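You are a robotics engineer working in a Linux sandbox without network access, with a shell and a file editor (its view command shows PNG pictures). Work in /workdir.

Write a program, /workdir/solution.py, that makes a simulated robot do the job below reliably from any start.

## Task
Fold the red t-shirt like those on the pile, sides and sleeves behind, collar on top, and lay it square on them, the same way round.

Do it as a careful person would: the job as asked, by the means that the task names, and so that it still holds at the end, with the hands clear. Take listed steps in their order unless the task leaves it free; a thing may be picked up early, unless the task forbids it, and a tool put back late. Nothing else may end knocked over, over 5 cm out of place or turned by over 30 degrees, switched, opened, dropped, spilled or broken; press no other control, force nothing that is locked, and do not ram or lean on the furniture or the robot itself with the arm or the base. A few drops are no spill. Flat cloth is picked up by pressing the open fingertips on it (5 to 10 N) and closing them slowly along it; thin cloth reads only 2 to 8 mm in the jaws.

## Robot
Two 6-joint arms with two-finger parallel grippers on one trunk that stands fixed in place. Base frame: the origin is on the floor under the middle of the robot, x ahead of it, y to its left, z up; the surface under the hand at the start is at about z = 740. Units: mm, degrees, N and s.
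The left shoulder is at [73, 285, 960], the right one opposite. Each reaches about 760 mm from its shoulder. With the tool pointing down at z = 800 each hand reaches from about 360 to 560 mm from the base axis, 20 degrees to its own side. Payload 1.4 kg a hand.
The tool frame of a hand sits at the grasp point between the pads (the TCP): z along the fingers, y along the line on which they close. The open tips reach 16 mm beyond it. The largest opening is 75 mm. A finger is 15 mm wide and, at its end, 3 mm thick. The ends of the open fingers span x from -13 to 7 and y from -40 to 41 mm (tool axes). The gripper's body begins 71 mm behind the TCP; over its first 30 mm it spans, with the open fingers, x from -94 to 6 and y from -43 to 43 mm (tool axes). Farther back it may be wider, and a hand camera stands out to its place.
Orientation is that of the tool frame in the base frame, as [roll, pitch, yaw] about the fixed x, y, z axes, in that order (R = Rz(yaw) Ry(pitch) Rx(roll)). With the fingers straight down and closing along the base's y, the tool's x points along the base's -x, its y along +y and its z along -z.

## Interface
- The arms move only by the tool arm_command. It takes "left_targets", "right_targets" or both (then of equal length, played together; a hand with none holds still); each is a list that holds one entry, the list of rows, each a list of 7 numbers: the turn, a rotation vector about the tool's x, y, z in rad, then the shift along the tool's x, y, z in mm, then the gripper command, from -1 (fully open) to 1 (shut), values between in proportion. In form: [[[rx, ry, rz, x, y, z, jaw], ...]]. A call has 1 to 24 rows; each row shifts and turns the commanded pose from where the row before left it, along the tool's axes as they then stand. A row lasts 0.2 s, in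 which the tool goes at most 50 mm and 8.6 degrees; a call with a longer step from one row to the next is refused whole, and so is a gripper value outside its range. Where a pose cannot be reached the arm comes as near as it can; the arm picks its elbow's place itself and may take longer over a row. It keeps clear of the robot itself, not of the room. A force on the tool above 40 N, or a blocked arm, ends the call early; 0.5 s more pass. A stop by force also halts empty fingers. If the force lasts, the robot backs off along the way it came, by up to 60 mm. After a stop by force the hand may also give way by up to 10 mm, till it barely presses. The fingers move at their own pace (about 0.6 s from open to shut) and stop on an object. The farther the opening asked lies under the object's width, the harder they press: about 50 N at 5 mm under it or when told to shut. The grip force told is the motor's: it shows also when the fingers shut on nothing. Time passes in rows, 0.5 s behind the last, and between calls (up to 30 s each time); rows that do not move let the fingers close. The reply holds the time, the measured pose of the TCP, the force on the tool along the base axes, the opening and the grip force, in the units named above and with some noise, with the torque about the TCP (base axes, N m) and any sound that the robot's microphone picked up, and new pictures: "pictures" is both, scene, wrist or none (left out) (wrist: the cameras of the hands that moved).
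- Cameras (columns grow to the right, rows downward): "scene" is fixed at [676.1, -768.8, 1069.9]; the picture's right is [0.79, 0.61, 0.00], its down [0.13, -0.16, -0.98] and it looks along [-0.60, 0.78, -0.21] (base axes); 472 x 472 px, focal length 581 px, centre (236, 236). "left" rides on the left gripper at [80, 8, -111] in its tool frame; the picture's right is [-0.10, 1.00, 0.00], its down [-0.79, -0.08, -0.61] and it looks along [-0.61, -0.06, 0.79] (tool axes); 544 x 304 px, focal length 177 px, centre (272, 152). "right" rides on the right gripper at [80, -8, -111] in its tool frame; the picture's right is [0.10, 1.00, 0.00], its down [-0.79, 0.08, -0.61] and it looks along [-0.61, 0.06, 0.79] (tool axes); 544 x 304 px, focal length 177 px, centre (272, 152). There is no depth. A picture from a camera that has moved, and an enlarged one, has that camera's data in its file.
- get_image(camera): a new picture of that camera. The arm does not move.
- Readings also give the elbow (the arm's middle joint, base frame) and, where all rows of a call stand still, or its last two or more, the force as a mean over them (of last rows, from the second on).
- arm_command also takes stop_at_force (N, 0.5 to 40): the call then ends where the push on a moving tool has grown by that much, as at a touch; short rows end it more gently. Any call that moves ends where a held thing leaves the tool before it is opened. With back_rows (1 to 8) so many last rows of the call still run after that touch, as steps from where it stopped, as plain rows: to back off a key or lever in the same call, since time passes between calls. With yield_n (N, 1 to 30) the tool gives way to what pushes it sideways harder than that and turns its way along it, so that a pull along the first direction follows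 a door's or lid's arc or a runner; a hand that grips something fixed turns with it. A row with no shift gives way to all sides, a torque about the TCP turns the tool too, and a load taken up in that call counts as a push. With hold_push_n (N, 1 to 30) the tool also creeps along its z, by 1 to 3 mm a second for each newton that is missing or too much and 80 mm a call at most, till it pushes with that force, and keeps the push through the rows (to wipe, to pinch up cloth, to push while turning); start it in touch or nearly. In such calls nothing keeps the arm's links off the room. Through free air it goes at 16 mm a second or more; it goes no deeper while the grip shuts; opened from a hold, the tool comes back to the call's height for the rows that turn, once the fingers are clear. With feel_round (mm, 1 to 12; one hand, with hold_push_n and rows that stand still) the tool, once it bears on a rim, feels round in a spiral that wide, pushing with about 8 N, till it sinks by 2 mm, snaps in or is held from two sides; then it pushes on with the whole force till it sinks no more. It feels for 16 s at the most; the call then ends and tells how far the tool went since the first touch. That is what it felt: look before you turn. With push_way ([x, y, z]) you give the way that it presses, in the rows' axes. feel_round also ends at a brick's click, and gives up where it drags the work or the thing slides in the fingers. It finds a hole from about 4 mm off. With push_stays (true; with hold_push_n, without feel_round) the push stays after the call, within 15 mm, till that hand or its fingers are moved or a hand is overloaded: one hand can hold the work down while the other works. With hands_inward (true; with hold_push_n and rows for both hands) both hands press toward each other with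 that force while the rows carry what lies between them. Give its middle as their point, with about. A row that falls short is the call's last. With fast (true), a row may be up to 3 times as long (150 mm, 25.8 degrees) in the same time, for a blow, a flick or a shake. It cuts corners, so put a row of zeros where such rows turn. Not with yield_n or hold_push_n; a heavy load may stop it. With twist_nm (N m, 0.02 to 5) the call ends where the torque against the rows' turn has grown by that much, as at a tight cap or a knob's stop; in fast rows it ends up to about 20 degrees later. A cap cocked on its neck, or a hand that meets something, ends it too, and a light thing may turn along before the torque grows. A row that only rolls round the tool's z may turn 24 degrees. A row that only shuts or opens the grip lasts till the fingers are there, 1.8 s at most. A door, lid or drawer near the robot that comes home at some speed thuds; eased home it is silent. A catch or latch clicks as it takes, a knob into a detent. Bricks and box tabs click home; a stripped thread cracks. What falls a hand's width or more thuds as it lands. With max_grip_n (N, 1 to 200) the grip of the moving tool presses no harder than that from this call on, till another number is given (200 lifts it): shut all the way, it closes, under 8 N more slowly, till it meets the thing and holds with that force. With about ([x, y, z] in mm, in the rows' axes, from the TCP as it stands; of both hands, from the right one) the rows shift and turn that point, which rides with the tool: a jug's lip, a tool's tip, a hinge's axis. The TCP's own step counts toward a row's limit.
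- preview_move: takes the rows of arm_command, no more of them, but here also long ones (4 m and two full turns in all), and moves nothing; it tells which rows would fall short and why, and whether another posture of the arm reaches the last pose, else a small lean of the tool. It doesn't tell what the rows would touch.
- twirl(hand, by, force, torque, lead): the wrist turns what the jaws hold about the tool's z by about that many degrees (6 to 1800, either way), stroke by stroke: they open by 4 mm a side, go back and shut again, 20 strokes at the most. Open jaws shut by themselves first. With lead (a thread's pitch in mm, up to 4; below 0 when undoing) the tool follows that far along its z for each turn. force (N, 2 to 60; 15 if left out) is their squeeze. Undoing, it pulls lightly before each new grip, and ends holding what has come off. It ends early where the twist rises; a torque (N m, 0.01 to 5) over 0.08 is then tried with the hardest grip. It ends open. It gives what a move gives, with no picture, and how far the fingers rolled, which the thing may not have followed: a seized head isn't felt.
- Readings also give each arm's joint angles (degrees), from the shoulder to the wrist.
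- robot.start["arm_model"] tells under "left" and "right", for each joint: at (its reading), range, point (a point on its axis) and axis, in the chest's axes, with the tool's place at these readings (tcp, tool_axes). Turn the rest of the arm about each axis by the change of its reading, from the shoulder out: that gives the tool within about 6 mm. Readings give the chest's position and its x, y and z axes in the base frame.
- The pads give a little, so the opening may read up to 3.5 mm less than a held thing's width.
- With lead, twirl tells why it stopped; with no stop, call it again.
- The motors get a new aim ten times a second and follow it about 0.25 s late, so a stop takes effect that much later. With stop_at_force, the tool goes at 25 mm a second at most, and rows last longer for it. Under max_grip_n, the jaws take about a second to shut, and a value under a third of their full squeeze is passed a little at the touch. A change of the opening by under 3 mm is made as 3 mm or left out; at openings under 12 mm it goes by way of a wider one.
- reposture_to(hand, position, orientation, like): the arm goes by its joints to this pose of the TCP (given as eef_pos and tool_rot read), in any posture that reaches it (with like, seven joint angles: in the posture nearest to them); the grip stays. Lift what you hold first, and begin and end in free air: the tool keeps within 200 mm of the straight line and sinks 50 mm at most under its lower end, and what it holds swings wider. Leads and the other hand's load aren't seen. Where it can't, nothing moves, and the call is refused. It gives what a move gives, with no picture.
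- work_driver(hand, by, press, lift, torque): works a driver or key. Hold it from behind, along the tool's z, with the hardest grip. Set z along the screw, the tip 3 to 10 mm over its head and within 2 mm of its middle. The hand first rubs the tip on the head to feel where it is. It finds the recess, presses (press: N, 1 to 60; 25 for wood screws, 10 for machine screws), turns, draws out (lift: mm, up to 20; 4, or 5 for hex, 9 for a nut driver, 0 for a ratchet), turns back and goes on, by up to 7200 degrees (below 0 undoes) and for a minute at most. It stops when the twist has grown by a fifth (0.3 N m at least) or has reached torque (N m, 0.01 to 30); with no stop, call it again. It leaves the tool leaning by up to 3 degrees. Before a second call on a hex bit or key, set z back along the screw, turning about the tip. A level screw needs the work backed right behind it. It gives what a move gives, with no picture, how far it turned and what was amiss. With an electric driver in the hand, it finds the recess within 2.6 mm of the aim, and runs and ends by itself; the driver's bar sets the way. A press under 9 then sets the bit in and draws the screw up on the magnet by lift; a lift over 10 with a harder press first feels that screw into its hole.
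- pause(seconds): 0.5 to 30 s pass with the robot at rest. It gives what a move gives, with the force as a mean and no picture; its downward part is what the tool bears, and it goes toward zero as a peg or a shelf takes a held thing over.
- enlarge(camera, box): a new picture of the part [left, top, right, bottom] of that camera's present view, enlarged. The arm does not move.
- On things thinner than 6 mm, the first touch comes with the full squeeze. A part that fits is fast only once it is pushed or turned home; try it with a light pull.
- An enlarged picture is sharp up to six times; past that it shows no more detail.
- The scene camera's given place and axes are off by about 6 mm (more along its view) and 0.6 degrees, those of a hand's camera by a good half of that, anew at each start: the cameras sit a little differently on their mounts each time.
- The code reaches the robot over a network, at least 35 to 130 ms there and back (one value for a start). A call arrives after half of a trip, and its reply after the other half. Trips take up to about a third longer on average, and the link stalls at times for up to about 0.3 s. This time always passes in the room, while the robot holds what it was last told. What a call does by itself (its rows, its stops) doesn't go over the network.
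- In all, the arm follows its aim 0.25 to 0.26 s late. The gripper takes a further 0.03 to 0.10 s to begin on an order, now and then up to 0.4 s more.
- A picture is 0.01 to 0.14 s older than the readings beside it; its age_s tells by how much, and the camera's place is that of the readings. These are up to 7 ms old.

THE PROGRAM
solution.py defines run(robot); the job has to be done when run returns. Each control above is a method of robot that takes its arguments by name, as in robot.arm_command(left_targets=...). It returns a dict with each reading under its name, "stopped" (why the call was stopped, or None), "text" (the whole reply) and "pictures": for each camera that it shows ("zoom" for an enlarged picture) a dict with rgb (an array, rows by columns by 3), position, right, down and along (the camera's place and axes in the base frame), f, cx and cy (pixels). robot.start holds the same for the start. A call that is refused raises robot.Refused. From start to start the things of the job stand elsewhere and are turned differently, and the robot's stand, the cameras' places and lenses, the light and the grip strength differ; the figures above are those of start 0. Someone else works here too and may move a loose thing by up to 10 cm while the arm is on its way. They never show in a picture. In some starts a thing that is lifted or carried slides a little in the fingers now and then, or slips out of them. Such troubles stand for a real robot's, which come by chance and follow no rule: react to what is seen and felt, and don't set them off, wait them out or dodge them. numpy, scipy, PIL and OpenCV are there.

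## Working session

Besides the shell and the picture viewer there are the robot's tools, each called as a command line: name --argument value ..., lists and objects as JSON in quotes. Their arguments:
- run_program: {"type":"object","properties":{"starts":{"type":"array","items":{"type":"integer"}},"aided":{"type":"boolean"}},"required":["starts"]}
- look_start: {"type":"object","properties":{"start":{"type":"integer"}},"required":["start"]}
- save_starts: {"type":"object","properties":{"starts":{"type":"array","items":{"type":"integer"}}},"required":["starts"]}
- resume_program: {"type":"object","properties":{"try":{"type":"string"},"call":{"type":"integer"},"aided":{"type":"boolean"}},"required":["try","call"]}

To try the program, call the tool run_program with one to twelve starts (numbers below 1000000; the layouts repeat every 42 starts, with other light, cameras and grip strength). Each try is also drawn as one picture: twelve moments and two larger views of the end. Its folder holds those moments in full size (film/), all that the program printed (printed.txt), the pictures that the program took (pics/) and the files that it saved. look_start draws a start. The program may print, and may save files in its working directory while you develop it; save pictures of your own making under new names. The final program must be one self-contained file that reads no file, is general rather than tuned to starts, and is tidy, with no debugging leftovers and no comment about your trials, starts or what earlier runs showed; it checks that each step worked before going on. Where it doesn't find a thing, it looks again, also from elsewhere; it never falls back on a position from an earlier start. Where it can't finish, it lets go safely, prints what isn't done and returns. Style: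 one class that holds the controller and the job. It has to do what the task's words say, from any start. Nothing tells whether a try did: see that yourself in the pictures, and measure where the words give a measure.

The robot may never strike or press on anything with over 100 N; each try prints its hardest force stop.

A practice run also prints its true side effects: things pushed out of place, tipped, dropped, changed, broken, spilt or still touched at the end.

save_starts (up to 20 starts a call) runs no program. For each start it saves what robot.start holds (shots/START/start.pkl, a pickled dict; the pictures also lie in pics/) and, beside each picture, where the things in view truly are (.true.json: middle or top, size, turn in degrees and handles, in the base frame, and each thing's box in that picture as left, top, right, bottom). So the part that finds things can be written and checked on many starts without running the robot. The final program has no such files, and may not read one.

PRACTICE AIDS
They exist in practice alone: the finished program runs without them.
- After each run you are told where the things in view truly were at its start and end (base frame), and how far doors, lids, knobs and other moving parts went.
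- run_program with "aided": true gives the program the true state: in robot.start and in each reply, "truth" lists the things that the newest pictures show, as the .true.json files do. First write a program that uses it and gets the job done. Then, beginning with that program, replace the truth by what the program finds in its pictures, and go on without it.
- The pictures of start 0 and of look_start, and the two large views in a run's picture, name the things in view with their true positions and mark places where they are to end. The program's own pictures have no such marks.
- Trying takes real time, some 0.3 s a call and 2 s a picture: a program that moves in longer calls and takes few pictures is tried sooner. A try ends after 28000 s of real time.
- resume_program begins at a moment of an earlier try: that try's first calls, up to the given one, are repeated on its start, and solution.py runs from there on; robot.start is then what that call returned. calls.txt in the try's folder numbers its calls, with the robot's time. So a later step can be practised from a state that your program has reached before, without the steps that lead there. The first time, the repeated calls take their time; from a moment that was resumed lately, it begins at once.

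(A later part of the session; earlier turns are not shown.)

```bash
cd /workdir && cat dev/core.py
```

```text
"""Fold the red t-shirt from the basket and lay it on the pile of folded ones."""
from collections import namedtuple

import cv2
import numpy as np
from scipy.ndimage import map_coordinates
from scipy.optimize import least_squares, minimize
from scipy.spatial.transform import Rotation, Slerp

UP = np.array([0.0, 0.0, 1.0])
SIDE = {"left": 1.0, "right": -1.0}

# The arm: links (mm), the bend built into the forearm and the joints' ranges (degrees).
UPPER_ARM, FOREARM, WRIST, HAND, BEND = 264.0, 252.3, 74.0, np.array([44.0, 0.0, 166.4]), 13.76
LOW = np.array([-148.0, -88, 2, -88, 2, -118])
HIGH = np.array([173.0, 118, 175, 88, 178, 118])
FINGER = 16.0
WIDEST = 75.0
REST = np.array([-15.0, 0, 105, 70, 90, 0])
# Postures that show the table in front of the robot from many sides.
SURVEY = {
    "left": [[-21, -6, 123, 79, 43, 99], [45, 22, 55, 74, 84, 107], [34, -3, 89, 51, 66, 86],
             [36, 6, 125, 2, 59, -91], [25, 39, 61, 72, 92, -32], [77, 11, 114, 76, 134, -100]],
    "right": [[-39, -3, 138, 67, 45, 101], [-30, -5, 136, 27, 41, 108], [20, 11, 123, 11, 53, 105],
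              [44, 37, 49, 71, 85, 99], [55, 34, 73, 79, 131, -2], [20, -23, 149, 10, 50, -102]],
}
# Spread of an arm's errors: joint zeros, camera shift, camera turn, shift of the whole arm.
ERROR_SPREAD = np.repeat([0.6, 2.5, 3.5, 0.35, 4.0], 3)

# The table and what stands on it. Charts of it have 1 mm pixels, columns along x, rows along y.
TABLE, PILE_TOP, RIM = 740.0, 779.0, 820.0
CHART_ORIGIN, CHART_SIZE = np.array([100.0, -1060.0]), (700, 1340)
BASKET_HALF, PILE_HALF = np.array([148.0, 113.0]), np.array([114.5, 94.5])
# The flat shirt, measured from the middle of its neck: u toward the hem, v to the left.
TOP_EDGE = ([0, 25, 51, 132, 238], [0, -3, -13, 33, 92])
LENGTH, BODY_HALF = 410.0, 154.0

Place = namedtuple("Place", "middle angle")
ASIDE = Place(np.array([325.0, -840.0, RIM]), -65.0)
HANG = np.array([465.0, -200.0, 1380.0])
View = namedtuple("View", "rgb eye axes focal centre free")


class Setback(Exception):
    """A step did not work out."""


def vec(*values):
    return np.array(values, float)


def unit(v):
    return np.asarray(v, float) / max(np.linalg.norm(v), 1e-9)


def turn(axis, degrees):
    return Rotation.from_rotvec(unit(axis) * np.radians(degrees)).as_matrix()


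def heading(degrees):
    a = np.radians(degrees)
    return np.stack([np.cos(a), np.sin(a), 0 * a], -1)


def angle_of(v):
    return np.degrees(np.arctan2(v[1], v[0]))


def level(point, z):
    return vec(point[0], point[1], z)


def tool(yaw, lean):
    """Tool axes with the fingers down, leaning toward the heading yaw and closing across it."""
    return turn(UP, yaw) @ turn([0, 1, 0], 180 - lean)


def foot(hand):
    return vec(60, 300 * SIDE[hand], 960)


def bearing(hand, point):
    return angle_of(point - foot(hand))


def forward(hand, q):
    """Place and axes of the tool for one set of joint angles or for an array of sets."""
    q, s = np.asarray(q, float), -SIDE[hand]
    out, pitch = heading(s * q[..., 0]), q[..., 1:4].sum(-1)
    place = foot(hand) + 20 * out
    for length, slope in ((UPPER_ARM, q[..., 1]), (FOREARM, q[..., 1] + q[..., 2] - BEND), (WRIST, pitch)):
        slope = np.radians(slope)[..., None]
        place = place + length * (out * np.sin(slope) + UP * np.cos(slope))
    arm = Rotation.from_euler("ZY", np.stack([s * q[..., 0], pitch], -1), degrees=True)
    wrist = Rotation.from_euler("XZ", np.stack([s * (q[..., 4] - 90), s * q[..., 5]], -1), degrees=True)
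    axes = (arm * wrist).as_matrix()
    return place + axes @ HAND, axes


def inverse(hand, place, axes):
    """Joint angles for a tool pose; out of reach, the arm is stretched toward it."""
    s, w = -SIDE[hand], place - axes @ HAND - foot(hand)
    yaw = angle_of(w)
    out = heading(yaw)
    pitch = (np.degrees(np.arctan2(axes[:, 2] @ out, axes[2, 2])) + 60) % 360 - 60
    m = tool(yaw, 180 - pitch).T @ axes
    u, v = w @ out - 20 - WRIST * np.sin(np.radians(pitch)), w[2] - WRIST * np.cos(np.radians(pitch))
    elbow = np.arccos(np.clip((u * u + v * v - UPPER_ARM ** 2 - FOREARM ** 2) / (2 * UPPER_ARM * FOREARM), -1, 1))
    lift = np.degrees(np.arctan2(u, v) - np.arctan2(FOREARM * np.sin(elbow), UPPER_ARM + FOREARM * np.cos(elbow)))
    elbow = np.degrees(elbow) + BEND
    return vec(s * yaw, lift, elbow, pitch - lift - elbow, 90 + s * np.degrees(np.arctan2(-m[1, 2], m[2, 2])),
               s * np.degrees(np.arctan2(-m[0, 1], m[0, 0])))


def slack(q):
    """Degrees left to the nearest joint limit or to a stretched elbow."""
    return min((q - LOW).min(), (HIGH - q).min(), q[2] - BEND - 12)


def drift(hand, error):
    """Shift of an arm with these errors; its readings agree with the room in front of its foot."""
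    q = vec(20, 15, 115, 50, 90, 20)
    return error[12:] + forward(hand, q)[0] - forward(hand, q + error[:6])[0]


def corrected(view, hand, q, error):
    """The view with the camera where it truly is on an arm with these errors."""
    (p0, a0), (p1, a1) = forward(hand, q), forward(hand, q + error[:6])
    mount = Rotation.from_rotvec(np.radians(error[9:12])).as_matrix()
    return view._replace(eye=p1 + drift(hand, error) + a1 @ (a0.T @ (view.eye - p0) + error[6:9]),
                         axes=view.axes @ a0 @ mount.T @ a1.T)


def project(view, points):
    d = (points - view.eye) @ view.axes.T
    return view.centre + view.focal * d[..., :2] / np.maximum(d[..., 2:], 1e-3)


def rays(view, pixels):
    d = (np.asarray(pixels, float) - view.centre) / view.focal
    return np.concatenate([d, np.ones_like(d[..., :1])], -1) @ view.axes


def finger_clearance(u, v, opening=0.0):
    """How far a direction (in pixels from a hand camera's centre) lies clear of the gripper."""
    return np.minimum(70 - v, np.maximum(-34 - v, 0.85 * (abs(u) - 0.65 * (v + 34 + opening))))


def chart(view, z):
    """The picture spread out on the level z, and where it shows that level."""
    x, y = np.meshgrid(*(o + np.arange(n, dtype=np.float32) for o, n in zip(CHART_ORIGIN, CHART_SIZE)))
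    uv = project(view, np.stack([x, y, np.full_like(x, z)], -1)).astype(np.float32) - 0.5
    uv = np.clip(uv, -9, 9999)
    return cv2.remap(view.rgb, uv, None, cv2.INTER_LINEAR), cv2.remap(view.free, uv, None, cv2.INTER_NEAREST) > 0


def redness(rgb):
    r, g, b = np.moveaxis(rgb.astype(np.float32), -1, 0)
    return (r - g - 2 * np.maximum(g - b, 0)) / (r + g + 20)


def is_red(rgb):
    return redness(rgb) > 0.16


def outlines(mask, least):
    """Outlines of the patches of a mask that cover at least so many pixels, the largest first."""
    found = cv2.findContours(mask.astype(np.uint8), cv2.RETR_EXTERNAL, cv2.CHAIN_APPROX_NONE)[0]
    return sorted((c[:, 0] for c in found if cv2.contourArea(c) >= least), key=cv2.contourArea, reverse=True)


def filled(outline, shape):
    return cv2.drawContours(np.zeros(shape[:2], np.uint8), [outline], 0, 1, -1) > 0


def disc(size):
    return cv2.getStructuringElement(cv2.MORPH_ELLIPSE, (size, size))


def closed(mask, size):
    return cv2.morphologyEx(mask.astype(np.uint8), cv2.MORPH_CLOSE, disc(size)) > 0


def middle_of(mask):
    return np.argwhere(mask).mean(0)[::-1] + CHART_ORIGIN


def whiteness(rgb, patch):
    """How white the largest light spot inside a red patch is, from 0 to 1."""
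    white = np.clip(1 - redness(rgb) / 0.3, 0, 1) * cv2.erode(patch.astype(np.uint8), disc(7))
    spots = outlines(white > 0.5, 0)
    return white * cv2.dilate(filled(spots[0], rgb.shape).astype(np.uint8), disc(15)) if spots else 0 * white


def printed_patch(rgb):
    """The convex red patch of a chart that bears the most print, and that print."""
    patches = [filled(cv2.convexHull(o), rgb.shape) for o in outlines(is_red(rgb), 15000)]
    prints = [whiteness(rgb, patch) for patch in patches]
    best = max(zip(patches, prints), key=lambda pair: (pair[1] > 0.5).sum(), default=None)
    return best if best and (best[1] > 0.5).sum() > 2000 else None


def match_print(pattern, white):
    """The affine map that lays the pattern on the print in a chart, or None."""
    warp = np.float32(np.c_[np.eye(2), middle_of(white > 0.5) - CHART_ORIGIN - (len(pattern) - 1) / 2])
    try:
        for blur in (4, 2):
            score, warp = cv2.findTransformECC(cv2.GaussianBlur(pattern, (0, 0), blur),
                                               cv2.GaussianBlur(white, (0, 0), blur), warp, cv2.MOTION_AFFINE)
    except cv2.error:
        return None
    return warp if score > 0.88 else None


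def fit_rim(views, near):
    """Place of the basket whose rim, a thin light line, is best seen around a point, or None."""
    total, count = 0.0, 1e-3
    for view in views:
        rgb, seen = chart(view, RIM)
        light = cv2.GaussianBlur(rgb.min(2).astype(np.float32), (0, 0), 1.2)
        light = np.log(np.maximum(light, 0.5 * np.percentile(light[seen], 80)))
        ridge = cv2.morphologyEx(light, cv2.MORPH_TOPHAT, np.ones((13, 13), np.uint8))
        total, count = total + np.minimum(ridge, 0.15) * (seen & ~is_red(rgb)), count + seen
    ridge = np.float32(total / count)
    along = np.linspace(-0.85, 0.85, 12)
    rim = np.concatenate([np.c_[along, s + 0 * along][:, ::k] for s in (-1, 1) for k in (-1, 1)]) * BASKET_HALF

    def support(image, poses):
        u, v = heading(poses[:, 2:])[..., :2], heading(poses[:, 2:] + 90)[..., :2]
        points = poses[:, None, :2] + rim[:, :1] * u + rim[:, 1:] * v - CHART_ORIGIN
        values = map_coordinates(image, [points[..., 1], points[..., 0]], order=1)
        return np.sqrt(values.reshape(len(poses), 4, -1).mean(2) + 1e-3).mean(1) ** 2

    steps = np.arange(-120, 121, 5.0)
    poses = np.stack(np.meshgrid(near.middle[0] + steps, near.middle[1] + steps, near.angle + np.arange(-45, 46, 3)), -1).reshape(-1, 3)
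    best = poses[np.argmax(support(cv2.GaussianBlur(ridge, (0, 0), 3), poses))]
    fit = minimize(lambda x: -support(ridge, x[None])[0], best, method="Nelder-Mead",
                   options={"initial_simplex": best + np.r_[np.zeros((1, 3)), np.diag([3, 3, 1.5])]})
    return Place(level(fit.x, RIM), fit.x[2]) if -fit.fun > 0.05 else None


def lowest_ray(view, bearing_of=None):
    """The steepest ray to the outline of the hanging shirt, if asked only near the vertical through a ray."""
    edges = (rays(view, outline + 0.5) for outline in outlines(is_red(view.rgb), 1000))
    edges = (edge / np.linalg.norm(edge, axis=1, keepdims=True) for edge in edges)
    edge = next((edge for edge in edges if edge[:, 2].max() > 0), None)
    if edge is None:
        return None
    if bearing_of is not None:
        edge = edge[abs(edge @ unit(np.cross(bearing_of, UP))) < 0.08]
    return edge[edge[:, 2] < edge[:, 2].min() + 0.01].mean(0) if len(edge) else None


def spot(place, u, v, z):
    """The point u along a place's heading and v to the left of it, at the height z."""
    return level(place.middle + u * heading(place.angle) + v * heading(place.angle + 90), z)


def sample(image, place, u, v):
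    """A chart's values at points given along and across a place's heading."""
    along, across = heading(place.angle), heading(place.angle + 90)
    x, y = (place.middle[i] - CHART_ORIGIN[i] + u * along[i] + v * across[i] for i in (0, 1))
    return map_coordinates(np.float32(image), np.broadcast_arrays(y, x), order=1)


def shirt_patch(view, pile):
    """Chart of a view, and the patch that the shirt covers on the table beside the pile."""
    rgb, seen = chart(view, TABLE + 4)
    corners = np.array([spot(pile, i * (PILE_HALF[0] + 4), j * (PILE_HALF[1] + 4), pile.middle[2] + 6)
                        for i in (-1, 1) for j in (-1, 1)])
    cast = view.eye + (corners - view.eye) * (view.eye[2] - TABLE - 4) / (view.eye[2] - corners[0, 2])
    hidden = filled(cv2.convexHull(np.int32(np.r_[corners, cast][:, :2] - CHART_ORIGIN)), rgb.shape)
    red = cv2.morphologyEx(np.uint8(is_red(rgb) & seen & ~hidden), cv2.MORPH_OPEN, disc(5))
    found = outlines(red, 15000)
    if not found:
        raise Setback("the shirt is not to be seen on the table")
    return rgb, filled(found[0], rgb.shape)


def fit_collar(patch, right, left, angles):
    """Place of the neck, heading for the hem, from the top edge so far to its right and left, and the misfit."""
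    inside = np.uint8(patch)
    distance = cv2.distanceTransform(1 - inside, cv2.DIST_L2, 5) - cv2.distanceTransform(inside, cv2.DIST_L2, 5)
    v = np.r_[np.arange(-right, left, 8.0), np.arange(-56, 57, 8.0)]
    u = np.interp(abs(v), *TOP_EDGE)

    def misfit(poses):
        along, across = heading(poses[:, 2:])[..., :2], heading(poses[:, 2:] + 90)[..., :2]
        points = poses[:, None, :2] - CHART_ORIGIN + v[:, None] * across
        depth = [map_coordinates(distance, (points + (u + d)[:, None] * along).T[::-1], order=1, mode="nearest").T + 0.9 * d
                 for d in (-7, 0, 7)]
        return np.log1p((np.array(depth) / 3) ** 2).mean((0, 2))

    edge = outlines(patch, 0)[0][::3] + CHART_ORIGIN
    poses = np.array([(x, y, angle) for x, y in edge for angle in angles])
    best = poses[np.argmin(misfit(poses))]
    fit = minimize(lambda x: misfit(x[None])[0], best, method="Nelder-Mead",
                   options={"initial_simplex": best + np.r_[np.zeros((1, 3)), np.diag([2, 2, 2])]})
    return Place(level(fit.x, TABLE), fit.x[2]), fit.fun


def side_edges(patch, neck, u):
    """How far the shirt reaches to the right and to the left of its middle line, so far from the neck."""
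    v = np.arange(-300.0, 301)
    covered = sample(patch, neck, np.asarray(u, float)[:, None], v) > 0.5
    return -np.where(covered, v, 0).min(1), np.where(covered, v, 0).max(1)


def crossing(eyes, directions):
    """The point nearest to all rays, and the most by which one misses it."""
    across = [np.eye(3) - np.outer(d, d) for d in directions]
    point = np.linalg.lstsq(sum(across), sum(a @ e for a, e in zip(across, eyes)), rcond=None)[0]
    return point, max(np.linalg.norm(a @ (point - e)) for a, e in zip(across, eyes))


def area(middle, half_x, half_y, z):
    return region(Place(middle, 0), (-half_x, half_x), (-half_y, half_y), z)


def region(place, along, across, z):
    """A grid of points over a rectangle that is given along and across a place's heading."""
    return np.array([spot(place, u, v, z) for u in np.linspace(*along, 5) for v in np.linspace(*across, 7)])


class ShirtFolder:
    """Drives both arms in the room's true frame and does the job with them."""

    def __init__(self, robot):
        self.robot = robot
        self.state = dict(robot.start)
        self.error = {hand: np.zeros(15) for hand in SIDE}
        self.jaw = {hand: min(self.state[hand + "_opening"], WIDEST) for hand in SIDE}
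        self.mount = {}
        for hand in SIDE:
            picture, (place, axes) = robot.start["pictures"][hand], self.read_pose(hand)
            self.mount[hand] = (axes.T @ (picture["position"] - place),
                                np.array([picture[k] for k in ("right", "down", "along")]) @ axes)
< truncated lines 338-411 >
...         if short:
                self.travel(short)

    def jaws(self, openings, rows=1, **options):
        """Bring the jaws to these openings over so many rows while the tools stand still."""
        steps = {hand: np.linspace(self.jaw[hand], opening, rows + 1)[1:] for hand, opening in openings.items()}
        self.jaw.update(openings)
        self.send({h: [[0.0] * 6 + [1 - 2 * float(o) / WIDEST] for o in s] for h, s in steps.items()}, **options)

    def holds(self, hand):
        return self.jaw[hand] == 0 and self.state[hand + "_opening"] > 0.8

    # ---- Seeing ----

    def snap(self, hand, points=None):
        """A view from a hand's camera, enlarged to the points if any are given."""
        picture = self.call("get_image", camera=hand)["pictures"][hand]
        view = self.as_view(hand, picture)
        if points is not None:
            uv = project(view, points)
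            box = np.r_[np.maximum(uv.min(0) - 12, 0), np.minimum(uv.max(0) + 12, view.rgb.shape[1::-1])]
            view = self.as_view(hand, self.call("enlarge", camera=hand, box=[int(b) for b in box])["pictures"]["zoom"])
        return view

    def as_view(self, hand, picture):
        view = View(picture["rgb"], vec(*picture["position"]), np.array([picture[k] for k in ("right", "down", "along")]),
                    picture["f"], vec(picture["cx"], picture["cy"]), None)
        pixels = np.stack(np.meshgrid(*map(np.arange, view.rgb.shape[1::-1])), -1)
        d = rays(view, pixels) @ self.read_pose(hand)[1] @ self.mount[hand][1].T
        free = finger_clearance(*np.moveaxis(177 * d[..., :2] / d[..., 2:], -1, 0), self.jaw[hand]) > 0
        return corrected(view._replace(free=free.astype(np.uint8)), hand, self.joints(hand), self.error[hand])

    def viewpoint(self, hand, points, lowest=930.0):
        """Joint readings from which the camera sees level points large, squarely and clear of the fingers."""
        offset, camera = self.mount[hand]
        low, high = np.maximum(LOW + 6, [-95, -35, 35, -90, 35, -120]), np.minimum(HIGH - 6, [75, 120, 180, 90, 145, 120])

        def merit(q):
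            tip, axes = self.pose(hand, q)
            eye = tip + axes @ (offset - FINGER * UP)
            d = points - eye[:, None]
            seen = d @ axes @ camera.T
            u, v = np.moveaxis(177 * seen[..., :2] / np.maximum(seen[..., 2:], 1), -1, 0)
            margin = np.minimum(np.minimum(250 - abs(u), v + 150), finger_clearance(u, v)).min(1)
            distance = np.linalg.norm(d, axis=2)
            facing = np.maximum(-d[..., 2] / distance, 1e-6)
            return ((np.log(facing / distance ** 2) + 2 * facing).mean(1) + 0.1 * np.minimum(margin - 6, 0)
                    - 0.05 * np.maximum(lowest - np.minimum(tip[:, 2], eye[:, 2] - 20), 0)
                    - 0.05 * np.maximum(160 - np.minimum(tip[:, 0], eye[:, 0]), 0) - 0.002 * abs(q - REST).max(1))

        random = np.random.default_rng(0)
        q = random.uniform(low, high, (4000, 6))
        for spread in (15, 10, 6, 4, 2, 1):
            q = q[np.argsort(-merit(q))[:30]]
            q = np.clip(np.r_[q, np.repeat(q, 30, 0) + random.normal(0, spread, (900, 6))], low, high)
        return q[np.argmax(merit(q))]

    def look(self, hand, points):
        self.jaw[hand] = 0.0
        self.swing({hand: self.viewpoint(hand, points)})
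        return self.snap(hand, points)

    def rest(self, *hands):
        self.swing({hand: REST for hand in hands})

    def calibrate(self):
        """Find both arms' errors from the print on the pile as it shows from many postures."""
        self.error = {hand: np.zeros(15) for hand in SIDE}
        self.jaw = {hand: 0.0 for hand in SIDE}
        self.rest(*SIDE)
        shots = []
        for hand in SIDE:
            for posture in SURVEY[hand]:
                self.swing({hand: posture})
                view = self.snap(hand)
                found = printed_patch(chart(view, PILE_TOP)[0])
                if found:
                    shots.append((hand, self.joints(hand), view, found[1]))
            self.rest(hand)
        return self.fit_errors(shots)

    def fit_errors(self, shots):
        marks = 40.0 * np.array([(0, 0), (1, 0), (-1, 0), (0, 1), (0, -1)])
        seen = []
        for *_, white in sorted(shots, key=lambda shot: -shot[2].axes[2, 2] ** 2)[:4]:
            pattern = cv2.getRectSubPix(white, (161, 161), tuple(middle_of(white > 0.5) - CHART_ORIGIN))
            warps = [(shot, match_print(pattern, shot[3])) for shot in shots]
            seen = max(seen, [(hand, q, view, np.c_[marks + 80, np.ones(5)] @ warp.T + CHART_ORIGIN)
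                              for (hand, q, view, _), warp in warps if warp is not None], key=len)
            if len(seen) == len(shots):
                break
        if min(sum(shot[0] == hand for shot in seen) for hand in SIDE) < 4:
            return None

        def misfit(x):
            points = x[30:33] + np.c_[marks @ (np.eye(2) + x[33:].reshape(2, 2)), np.zeros(5)]
            error = dict(zip(SIDE, x[:30].reshape(2, 15)))
            pixels = [project(corrected(view, hand, q, error[hand]), points)
                      - project(view, np.c_[spots, np.full(5, PILE_TOP)]) for hand, q, view, spots in seen]
            return np.r_[np.ravel(pixels) / 0.7, x[:30] / np.tile(ERROR_SPREAD, 2), (x[32] - PILE_TOP) / 3]

        fit = least_squares(misfit, np.r_[np.zeros(30), seen[0][3][0], PILE_TOP, np.zeros(4)], x_scale="jac")
        self.fit = fit
        if np.std(fit.fun[:-31]) > 1.5:
            return None
        self.error = dict(zip(SIDE, fit.x[:30].reshape(2, 15)))
        return fit.x[30:33]

    # ---- The pile and the basket ----

    def find_pile(self, near):
        """Place of the pile's top; its angle points to the collar."""
        for half in (150, 230):
            found = printed_patch(chart(self.look("left", area(near, half, half, PILE_TOP)), PILE_TOP)[0])
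            if found:
                middle, size, angle = cv2.minAreaRect(outlines(found[0], 0)[0])
                if abs(min(size) - 190) < 25 and abs(max(size) - 235) < 25:
                    return Place(level(middle + CHART_ORIGIN, PILE_TOP), (angle + 45) % 90 - 45)
                near = middle_of(found[0])
        raise Setback("the pile is not to be seen")

    def find_basket(self, near):
        views = []
        for shift in (0, -90, 90):
            views.append(self.look("right", area(near.middle + vec(0, shift, 0), 150, 130, RIM - 30)))
            views[-1] = self.snap("right")
            basket = fit_rim(views, near)
            if basket:
                return basket
        raise Setback("the basket is not to be seen")

    def slide_basket(self, basket, goal):
        """Take the basket by its left wall and slide it round the right arm's foot to the goal."""
        def grip_at(place):
            return level(place.middle + BASKET_HALF[1] * heading(place.angle + 90), RIM - 28), tool(place.angle, 30)

        base = level(foot("right"), RIM)
        ends = np.array([(np.linalg.norm(p.middle - base), bearing("right", p.middle), p.angle) for p in (basket, goal)])
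        way = [grip_at(Place(base + r * heading(a), angle)) for r, a, angle in np.linspace(*ends, 7)[1:]]
        tip, axes = grip_at(basket)
        self.jaw["right"] = 44.0
        self.swing({"right": self.solve("right", tip + 120 * UP, axes)})
        self.travel({"right": [(tip + 45 * UP, axes)]})
        self.settle({"right": (tip + 45 * UP, axes)})
        self.travel({"right": [(tip, axes)]}, 25)
        self.jaws({"right": 0.0})
        if self.holds("right"):
            self.travel({"right": way})
        self.jaws({"right": 30.0})
        tip, axes = self.pose("right")
        self.travel({"right": [(tip + 50 * UP, axes), (tip - 50 * axes[:, 2] + 100 * UP, axes)]})

    # ---- Handling cloth ----

    def upright(self, hand, tip, lean=0.0, roll=0.0):
        """The reachable pose at tip whose tool leans nearest to so much away from the arm's foot."""
        return tip, self.pose(hand, self.solve(hand, tip, tool(bearing(hand, tip), lean) @ turn(UP, roll)))[1]

    def squarely(self, hand, tip, yaw, lean=0):
        """The pose at tip with level fingertips that close across yaw, leaning no more than the reach asks."""
        for axes in (tool(yaw, more) for more in range(lean, 46)):
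            pressed = tip - drift(hand, self.error[hand]) - 22 * UP - (FINGER - 4) * axes[:, 2]
            if slack(inverse(hand, pressed, axes) - self.error[hand][:6]) >= 3:
                return tip, axes
        raise Setback(f"the {hand} hand cannot pinch at {tip.round()}")

    def pinch(self, spots, opening=46.0, push=7.0, hover=60.0):
        """Press the open fingertips on cloth at these poses and shut them; tells whether all hold some."""
        self.jaw.update({hand: opening for hand in spots})
        self.swing({hand: self.solve(hand, tip + hover * UP, axes) for hand, (tip, axes) in spots.items()})
        near = {hand: (tip + 12 * UP, axes) for hand, (tip, axes) in spots.items()}
        self.travel({hand: [pose] for hand, pose in near.items()})
        self.settle(near)
        for hand in spots:
            self.shut_on(hand, push)
        self.travel({hand: [(self.pose(hand)[0] + 28 * UP, self.pose(hand)[1])] for hand in spots})
        return all(self.holds(hand) for hand in spots)

    def shut_on(self, hand, push):
        jaws = np.r_[np.full(6, self.jaw[hand]), np.linspace(self.jaw[hand], 0, 7)[1:], 0]
        self.send({hand: [[0.0] * 6 + [1 - 2 * float(o) / WIDEST] for o in jaws]},
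                  hold_push_n=push, push_way=(-self.pose(hand)[1][2]).tolist())
        self.jaw[hand] = 0.0

    def let_go(self, shifts, opening=32.0):
        """Open the jaws and draw them up and away from the cloth."""
        self.jaws({hand: opening for hand in shifts})
        poses = {hand: self.pose(hand) for hand in shifts}
        self.travel({hand: [(tip + shifts[hand] + 10 * UP, axes), (tip + 1.3 * shifts[hand] + 70 * UP, axes)]
                     for hand, (tip, axes) in poses.items()}, 25)

    # ---- From the basket to the table ----

    def hang_from_basket(self, basket):
        """Pinch the end of the heap that points to the arm and hold the shirt up by it."""
        view = self.look("right", area(basket.middle - 50 * heading(basket.angle), 90, 90, TABLE + 10))
        along = heading(basket.angle)
        heaps = [o + CHART_ORIGIN for o in outlines(is_red(chart(view, TABLE + 8)[0]), 4000)]
        heaps = [o for o in heaps if np.linalg.norm(o.mean(0) - basket.middle[:2]) < 200]
        if not heaps:
            raise Setback("no shirt shows in the basket")
        end = level(heaps[0][np.argmin(heaps[0] @ along[:2])], TABLE + 6)
        spot = self.check_point(end, 2) + 17 * along - 8 * heading(basket.angle + 90)
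        axes = self.pose("right", self.solve("right", spot + 10 * UP, tool(basket.angle, 0)))[1]
        return self.pinch({"right": (spot, axes)}, 45.0, hover=130)

    def check_point(self, point, corner):
        return point

    def hold_up(self):
        """Lift the shirt clear of the basket and bring it to hang in front of the left arm."""
        tip, axes = self.pose("right")
        base, toward = level(foot("right"), 0), bearing("right", tip)
        way = [self.upright("right", base + r * heading(toward + a) + z * UP, lean)
               for r, a, z, lean in ((550, 8, 1200, 65), (500, 18, 1350, 90))]
        self.travel({"right": [(level(tip, 940), axes)] + way})
        self.swing({"right": self.solve("right", HANG, tool(15, 90))}, gently=True)

    def watch_post(self, height=1053.0, lean=55.0):
        toward = bearing("left", HANG)
        self.jaw["left"] = 56.0
        self.swing({"left": self.solve("left", level(HANG, height) - 175 * heading(toward), tool(toward, lean))})

    def sight_low_tip(self, bearing_of=None):
        """The left camera's place and its ray to the low tip of the hanging shirt, once that is at rest."""
        last = np.zeros(3)
        for _ in range(7):
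            view = self.snap("left")
            ray = lowest_ray(view, bearing_of)
            if ray is None:
                raise Setback("no shirt hangs from the right hand")
            if np.linalg.norm(ray - last) < 0.015:
                break
            last = ray
            self.call("pause", seconds=0.5)
        return view.eye, unit(ray)

    def catch_low_tip(self):
        """Take the low tip of the hanging shirt with the left hand; tells whether it holds it."""
        self.watch_post()
        above = self.sight_low_tip()
        self.watch_post(1020.0, 85.0)
        tip = crossing(*zip(above, self.sight_low_tip(above[1])))[0]
        tip = self.check_point(tip, 0)
        axes = tool(bearing("left", tip), 90)
        self.travel({"left": [(tip + ahead * axes[:, 2] + up * UP, axes) for ahead, up in ((-95, -10), (-30, -20))]})
        self.travel({"left": [(tip + 22 * axes[:, 2] + 13 * UP, axes)]})
        self.jaws({"left": 0.0})
        return self.holds("left")

    def place_for_shirt(self, pile, angle=36.0):
        """Where the neck is to lie, so that the left sleeve is clear of the pile."""
        edge = min(spot(pile, u, -PILE_HALF[1], 0)[1] for u in (-PILE_HALF[0], 0))
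        return Place(vec(297, min(edge - 280, -392), TABLE), angle)

    def spread(self, neck):
        """Stretch the shirt between the hands and draw it out on the table, away from the robot."""
        span = np.linalg.norm(self.pose("left")[0] - self.pose("right")[0]) + 18
        angle = neck.angle - 48
        end = spot(neck, 414, 106, 0) - span / 2 * heading(angle + 90)
        run = (end[0] - 208) / heading(angle)[0]

        def carry(stations, **pace):
            self.travel({hand: [self.upright(hand, level(middle, TABLE + z) + SIDE[hand] * span / 2 * heading(a + 90),
                                             lean, 70 * (hand == "left")) for middle, a, z, lean in stations]
                         for hand in SIDE}, **pace)

        def station(share, z, lean):
            return end - (1 - share) * run * heading(angle), angle, z, lean

        carry([(vec(420, -290, 0), 0, 460, 75)])
        carry([station(0, 325, 30)], gently=True)
        self.note("ready")
        carry([station(0.07, 265, 30), station(0.55, 135, 20), station(0.88, 48, 5), station(1, 18, 0)], step=36)
        if not all(map(self.holds, SIDE)):
            raise Setback("the shirt slipped from the fingers")

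    def note(self, what):
        pass

    def turn_over(self, hand, goal, axes, rise):
        """Take the pinched cloth along an arch, so high, to the goal."""
        tip, first = self.pose(hand)
        spin = Rotation.from_matrix(first.T @ axes).as_rotvec()
        self.travel({hand: [(tip + (goal - tip) * (1 - np.cos(np.pi * t)) / 2 + rise * np.sin(np.pi * t) * UP,
                             first @ Rotation.from_rotvec(t * spin).as_matrix()) for t in np.linspace(0, 1, 7)[1:]]}, 33)
```

```bash
cd /workdir && sed -n 330,415p dev/core.py && cat dev/lab.py dev/dry.py
```

```text
        self.state = dict(robot.start)
        self.error = {hand: np.zeros(15) for hand in SIDE}
        self.jaw = {hand: min(self.state[hand + "_opening"], WIDEST) for hand in SIDE}
        self.mount = {}
        for hand in SIDE:
            picture, (place, axes) = robot.start["pictures"][hand], self.read_pose(hand)
            self.mount[hand] = (axes.T @ (picture["position"] - place),
                                np.array([picture[k] for k in ("right", "down", "along")]) @ axes)

    # ---- Moving ----

    def call(self, name, **arguments):
        reply = getattr(self.robot, name)(**arguments)
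        self.state.update(reply)
        return reply

    def read_pose(self, hand):
        axes = Rotation.from_euler("xyz", self.state[hand + "_tool_rot"], degrees=True).as_matrix()
        return vec(*self.state[hand + "_eef_pos"]), axes

    def joints(self, hand):
        return inverse(hand, *self.read_pose(hand))

    def pose(self, hand, q=None):
        """True place and axes of the fingertips, now or at these joint readings."""
        place, axes = forward(hand, (self.joints(hand) if q is None else q) + self.error[hand][:6])
        return place + drift(hand, self.error[hand]) + FINGER * axes[..., 2], axes

    def solve(self, hand, tip, axes):
        """Joint readings that put the fingertips there, leaning the tool as far as the reach asks."""
        tip, hinge = tip - drift(hand, self.error[hand]), heading(bearing(hand, tip) - 90)
        tried = []
        for lean in sorted(range(-60, 91), key=abs):
            leant = turn(hinge, lean) @ axes
            tried.append(inverse(hand, tip - FINGER * leant[:, 2], leant) - self.error[hand][:6])
            if slack(tried[-1]) >= 3:
                return tried[-1]
        raise Setback(f"the {hand} hand cannot reach {tip.round()}")

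    def send(self, rows, **options):
        for i in range(0, max(map(len, rows.values())), 24):
            reply = self.call("arm_command", **{h + "_targets": [r[i:i + 24]] for h, r in rows.items()}, **options)
            if reply["stopped"]:
                raise Setback(reply["stopped"].split(";")[0])

    def follow(self, tracks, step=44.0, gently=False):
        """Go through finely spaced joint readings, the hands in time with each other."""
        poses = {hand: forward(hand, track) for hand, track in tracks.items()}
        poses = {hand: (p, Rotation.from_matrix(a)) for hand, (p, a) in poses.items()}
        cost = np.max([np.maximum(np.linalg.norm(np.diff(p, axis=0), axis=1) / step,
                                  np.degrees((r[:-1].inv() * r[1:]).magnitude()) / 8) for p, r in poses.values()], 0)
        clock = np.r_[0, np.cumsum(cost + 1e-6)]
        share = np.linspace(0, 1, int(np.ceil(clock[-1] * (1.6 if gently else 1))) + 1)
        ticks = clock[-1] * ((1 - np.cos(np.pi * share)) / 2 if gently else share)
        rows = {}
        for hand, (p, r) in poses.items():
            p, r = np.array([np.interp(ticks, clock, c) for c in p.T]).T, Slerp(clock, r)(ticks)
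            rows[hand] = np.c_[(r[:-1].inv() * r[1:]).as_rotvec(), r[:-1].inv().apply(np.diff(p, axis=0)),
                               np.full(len(ticks) - 1, 1 - 2 * self.jaw[hand] / WIDEST)].tolist()
        self.send(rows)

    def swing(self, postures, **pace):
        """Go to joint readings by turning the joints evenly."""
        self.follow({hand: np.linspace(self.joints(hand), q, 40) for hand, q in postures.items()}, **pace)

    def travel(self, ways, step=44.0, gently=False):
        """Take the fingertips along straight lines through poses, as many for each hand."""
        tracks = {}
        for hand, way in ways.items():
            tracks[hand] = [self.joints(hand)]
            for (p0, a0), (p1, a1) in zip([self.pose(hand)] + way, way):
                spin = Rotation.from_matrix(a0.T @ a1).as_rotvec()
                for t in np.linspace(0, 1, 13)[1:]:
                    axes = a0 @ Rotation.from_rotvec(t * spin).as_matrix()
                    tracks[hand].append(self.solve(hand, p0 + t * (p1 - p0), axes))
        self.follow(tracks, step, gently)

    def settle(self, goals, within=3.5):
        """Take up what the soft joints have left short of these poses."""
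        for _ in range(2):
            short = {h: [g] for h, g in goals.items() if np.linalg.norm(self.pose(h)[0] - g[0]) > within}
            if short:
                self.travel(short)

    def jaws(self, openings, rows=1, **options):
        """Bring the jaws to these openings over so many rows while the tools stand still."""
"""logging, pictures and truth around the core class"""
import os,pickle,time,contextlib,traceback
from core import *
np.set_printoptions(precision=1,suppress=True,linewidth=220)
class Lab(ShirtFolder):
    def __init__(s,robot):
        super().__init__(robot); s.n=0; s.np=0; s.tag='cal'; s.t0=time.time(); s.trace=open('trace.txt','w'); s.off=np.zeros(3); s.things={}
        s.no=int(os.getcwd().split('start')[-1].split('_')[0]); s.dry=os.getcwd().startswith('/tmp'); s.note_truth()
    def note_truth(s):
        for t in s.state.get('truth',[]):
            k={'red t-shirt':'shirt','shirt basket':'basket'}.get(t['name'],'pile' if t['centre'][2]>760 else 'low'); s.things[k]=t
    def call(s,name,**a):
        r=super().call(name,**a); s.n+=1; s.note_truth(); st=s.state; T=s.things.get('shirt',{})
        print(s.n,name[:3],s.tag,'%.1f %.0f'%(st['time'],time.time()-s.t0),*[x for h in SIDE for x in(h[0].upper(),s.pose(h)[0].round().astype(int).tolist(),st[h+'_contact_force'],st[h+'_opening'],st[h+'_grip_force'])],'|',T.get('own_corners'),T.get('neck'),T.get('lies_open'),r.get('stopped') or '',file=s.trace,flush=True)
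        if r.get('stopped'): print('  stopped',s.tag,r['stopped'][:110])
        return r
    def snap(s,hand,points=None):
        v=super().snap(hand,points); s.np+=1
        if not s.dry:
            n=f'{s.np:02d}_{s.tag}'; cv2.imwrite(n+'.png',v.rgb[...,::-1])
            pickle.dump(dict(view=v._asdict(),things=dict(s.things),off=s.off,hand=hand,pose={h:s.pose(h) for h in SIDE},q=s.joints(hand),error=s.error,jaw=dict(s.jaw)),open(n+'.pkl','wb'))
        return v
    def scene(s,points):
        if s.dry: return
        p=s.robot.start['pictures']['scene']; v=View(p['rgb'],vec(*p['position']),np.array([p[k] for k in('right','down','along')]),p['f'],vec(p['cx'],p['cy']),None)
        uv=project(v,points); box=np.r_[np.clip(uv.min(0)-10,0,440),np.clip(uv.max(0)+10,30,472)]
        z=s.call('enlarge',camera='scene',box=[int(b) for b in box])['pictures']['zoom']; s.np+=1; cv2.imwrite(f'{s.np:02d}_{s.tag}_scene.png',z['rgb'][...,::-1])
    def say(s,*a): print('%.0f'%s.state['time'],s.tag,*a,flush=True)
    def corners(s): T=s.things['shirt']; return np.array(T['own_corners']+[T['neck']])+s.off
    def align(s,mark):
        P=s.things['pile']; s.off=level(mark-(np.array(P['centre'])-52*heading(P['yaw']+90)),0); s.say('off',s.off,'rms %.2f'%s.fit.fun[:-31].std(),len(s.fit.fun[:-31])//10,s.error['left'][:9],s.error['right'][:9])
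    def check_point(s,p,i):
        if 'shirt' not in s.things: return p
        c=s.corners()[i]; s.say('corner',i,'error',p-c)
        return p if np.linalg.norm(p-c)<(28 if i==2 else 22) else c
    def shut_on(s,h,push):
        p0=s.pose(h)[0]; t=s.state['time']; super().shut_on(h,push)
        s.say('pinch',h[0],p0,s.pose(h)[0]-p0,'lean %.0f r %.0f t %.1f'%(np.degrees(np.arccos(-s.pose(h)[1][2,2])),np.linalg.norm((p0-foot(h))[:2]),s.state['time']-t),s.state[h+'_contact_force'][2],s.state[h+'_opening'],s.state[h+'_grip_force'])
        if s.state[h+'_grip_force']<28 and not s.dry:
            s.send({h:[[0.]*6+[1.]]*3},max_grip_n=(50,200)[s.no%2]); s.say('squeeze',s.state[h+'_opening'],s.state[h+'_grip_force'])
    def note(s,what): s.say(what,s.pose('left')[0],s.pose('right')[0],s.corners().round().astype(int).tolist())
def quiet(cls):
    def run(robot):
        with open('log.txt','w',buffering=1) as o, contextlib.redirect_stdout(o):
            try: cls(robot).job()
            except Exception: traceback.print_exc(file=o)
    return run
"""kinematic dry run of solution.Exp: checks rows, reach and clearances"""
import sys,os,json,pickle; sys.path[:0]=['/workdir/dev','/workdir']
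import solution,core
from core import *
def spheres(p,R):
    L=[(0,0,0,10),(0,0,-35,25),(-15,20,-86,24),(-15,-20,-86,24),(-72,20,-86,24),(-72,-20,-86,24),(80,0,-111,22),(-44,0,-140,40)]
    L=np.array(L,float); return p+L[:,:3]@R.T,L[:,3]
class Fake:
    class Refused(Exception): pass
    def __init__(s,n):
        s.start=pickle.load(open(f'/workdir/shots/{n%42}/start.pkl','rb')); T={}
        for c in ['left','right']:
            for t in json.load(open(f'/workdir/shots/{n%42}/pics/000_{c}.true.json'))['things']: T[(t['name'],tuple(t['centre']))]=t
        s.start['truth']=list(T.values()); s.st=dict(s.start); s.job=None
    def P(s,h): return np.array(s.st[h+'_eef_pos'],float),Rotation.from_euler('xyz',s.st[h+'_tool_rot'],degrees=True).as_matrix()
    def arm_command(s,left_targets=None,right_targets=None,**kw):
        T={h:t[0] for h,t in(('left',left_targets),('right',right_targets)) if t}; n=len(next(iter(T.values()))); assert n<=24 and all(len(t)==n for t in T.values())
        P={h:s.P(h) for h in SIDE}; bad={}
        def flag(k,v):
            if v<0: bad[k]=min(bad.get(k,0),round(v))
        pile=s.job.things['pile']
        for i in range(n):
            for h,t in T.items():
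                r=np.array(t[i]); assert np.linalg.norm(r[3:6])<=50 and np.degrees(np.linalg.norm(r[:3]))<=8.6 and abs(r[6])<=1,r
                p,R=P[h]; P[h]=p,R=(p+R@r[3:6],R@Rotation.from_rotvec(r[:3]).as_matrix()); flag(h+' limit',slack(inverse(h,p,R))+.5)
                c,rad=spheres(p,R); flag(h+' table',min((c[:,2]-rad-740)[c[:,0]>180],default=1)); flag(h+' body',min((c[:,0]-rad-95)[(abs(c[:,1])<400)&(c[:,2]<960)&(c[:,2]>760)],default=1))
                d=(c-pile['centre'])@turn(UP,pile['yaw']); flag(h+' pile',(np.linalg.norm(np.maximum(np.c_[abs(d[:,:2])-[95,115],c[:,2]-782],0),axis=1)-rad).min())
            (a,ra),(b,rb)=spheres(*P['left']),spheres(*P['right']); flag('hands',(np.linalg.norm(a[:,None]-b,axis=2)-ra[:,None]-rb).min()-8)
        if bad: print('FAKE',s.job.tag,bad)
        for h,t in T.items():
            p,R=P[h]
            if kw.get("hold_push_n"): p=p-12*UP
            s.st[h+'_eef_pos']=p.round(1).tolist(); s.st[h+'_tool_rot']=Rotation.from_matrix(R).as_euler('xyz',degrees=True).round(3).tolist(); s.st[h+'_opening']=max(4,(1-t[-1][6])*37.5)
        s.st['time']+=0.2*n+0.6; return dict(s.st,stopped=None)
    def pause(s,seconds): s.st['time']+=seconds; return dict(s.st,stopped=None)
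```

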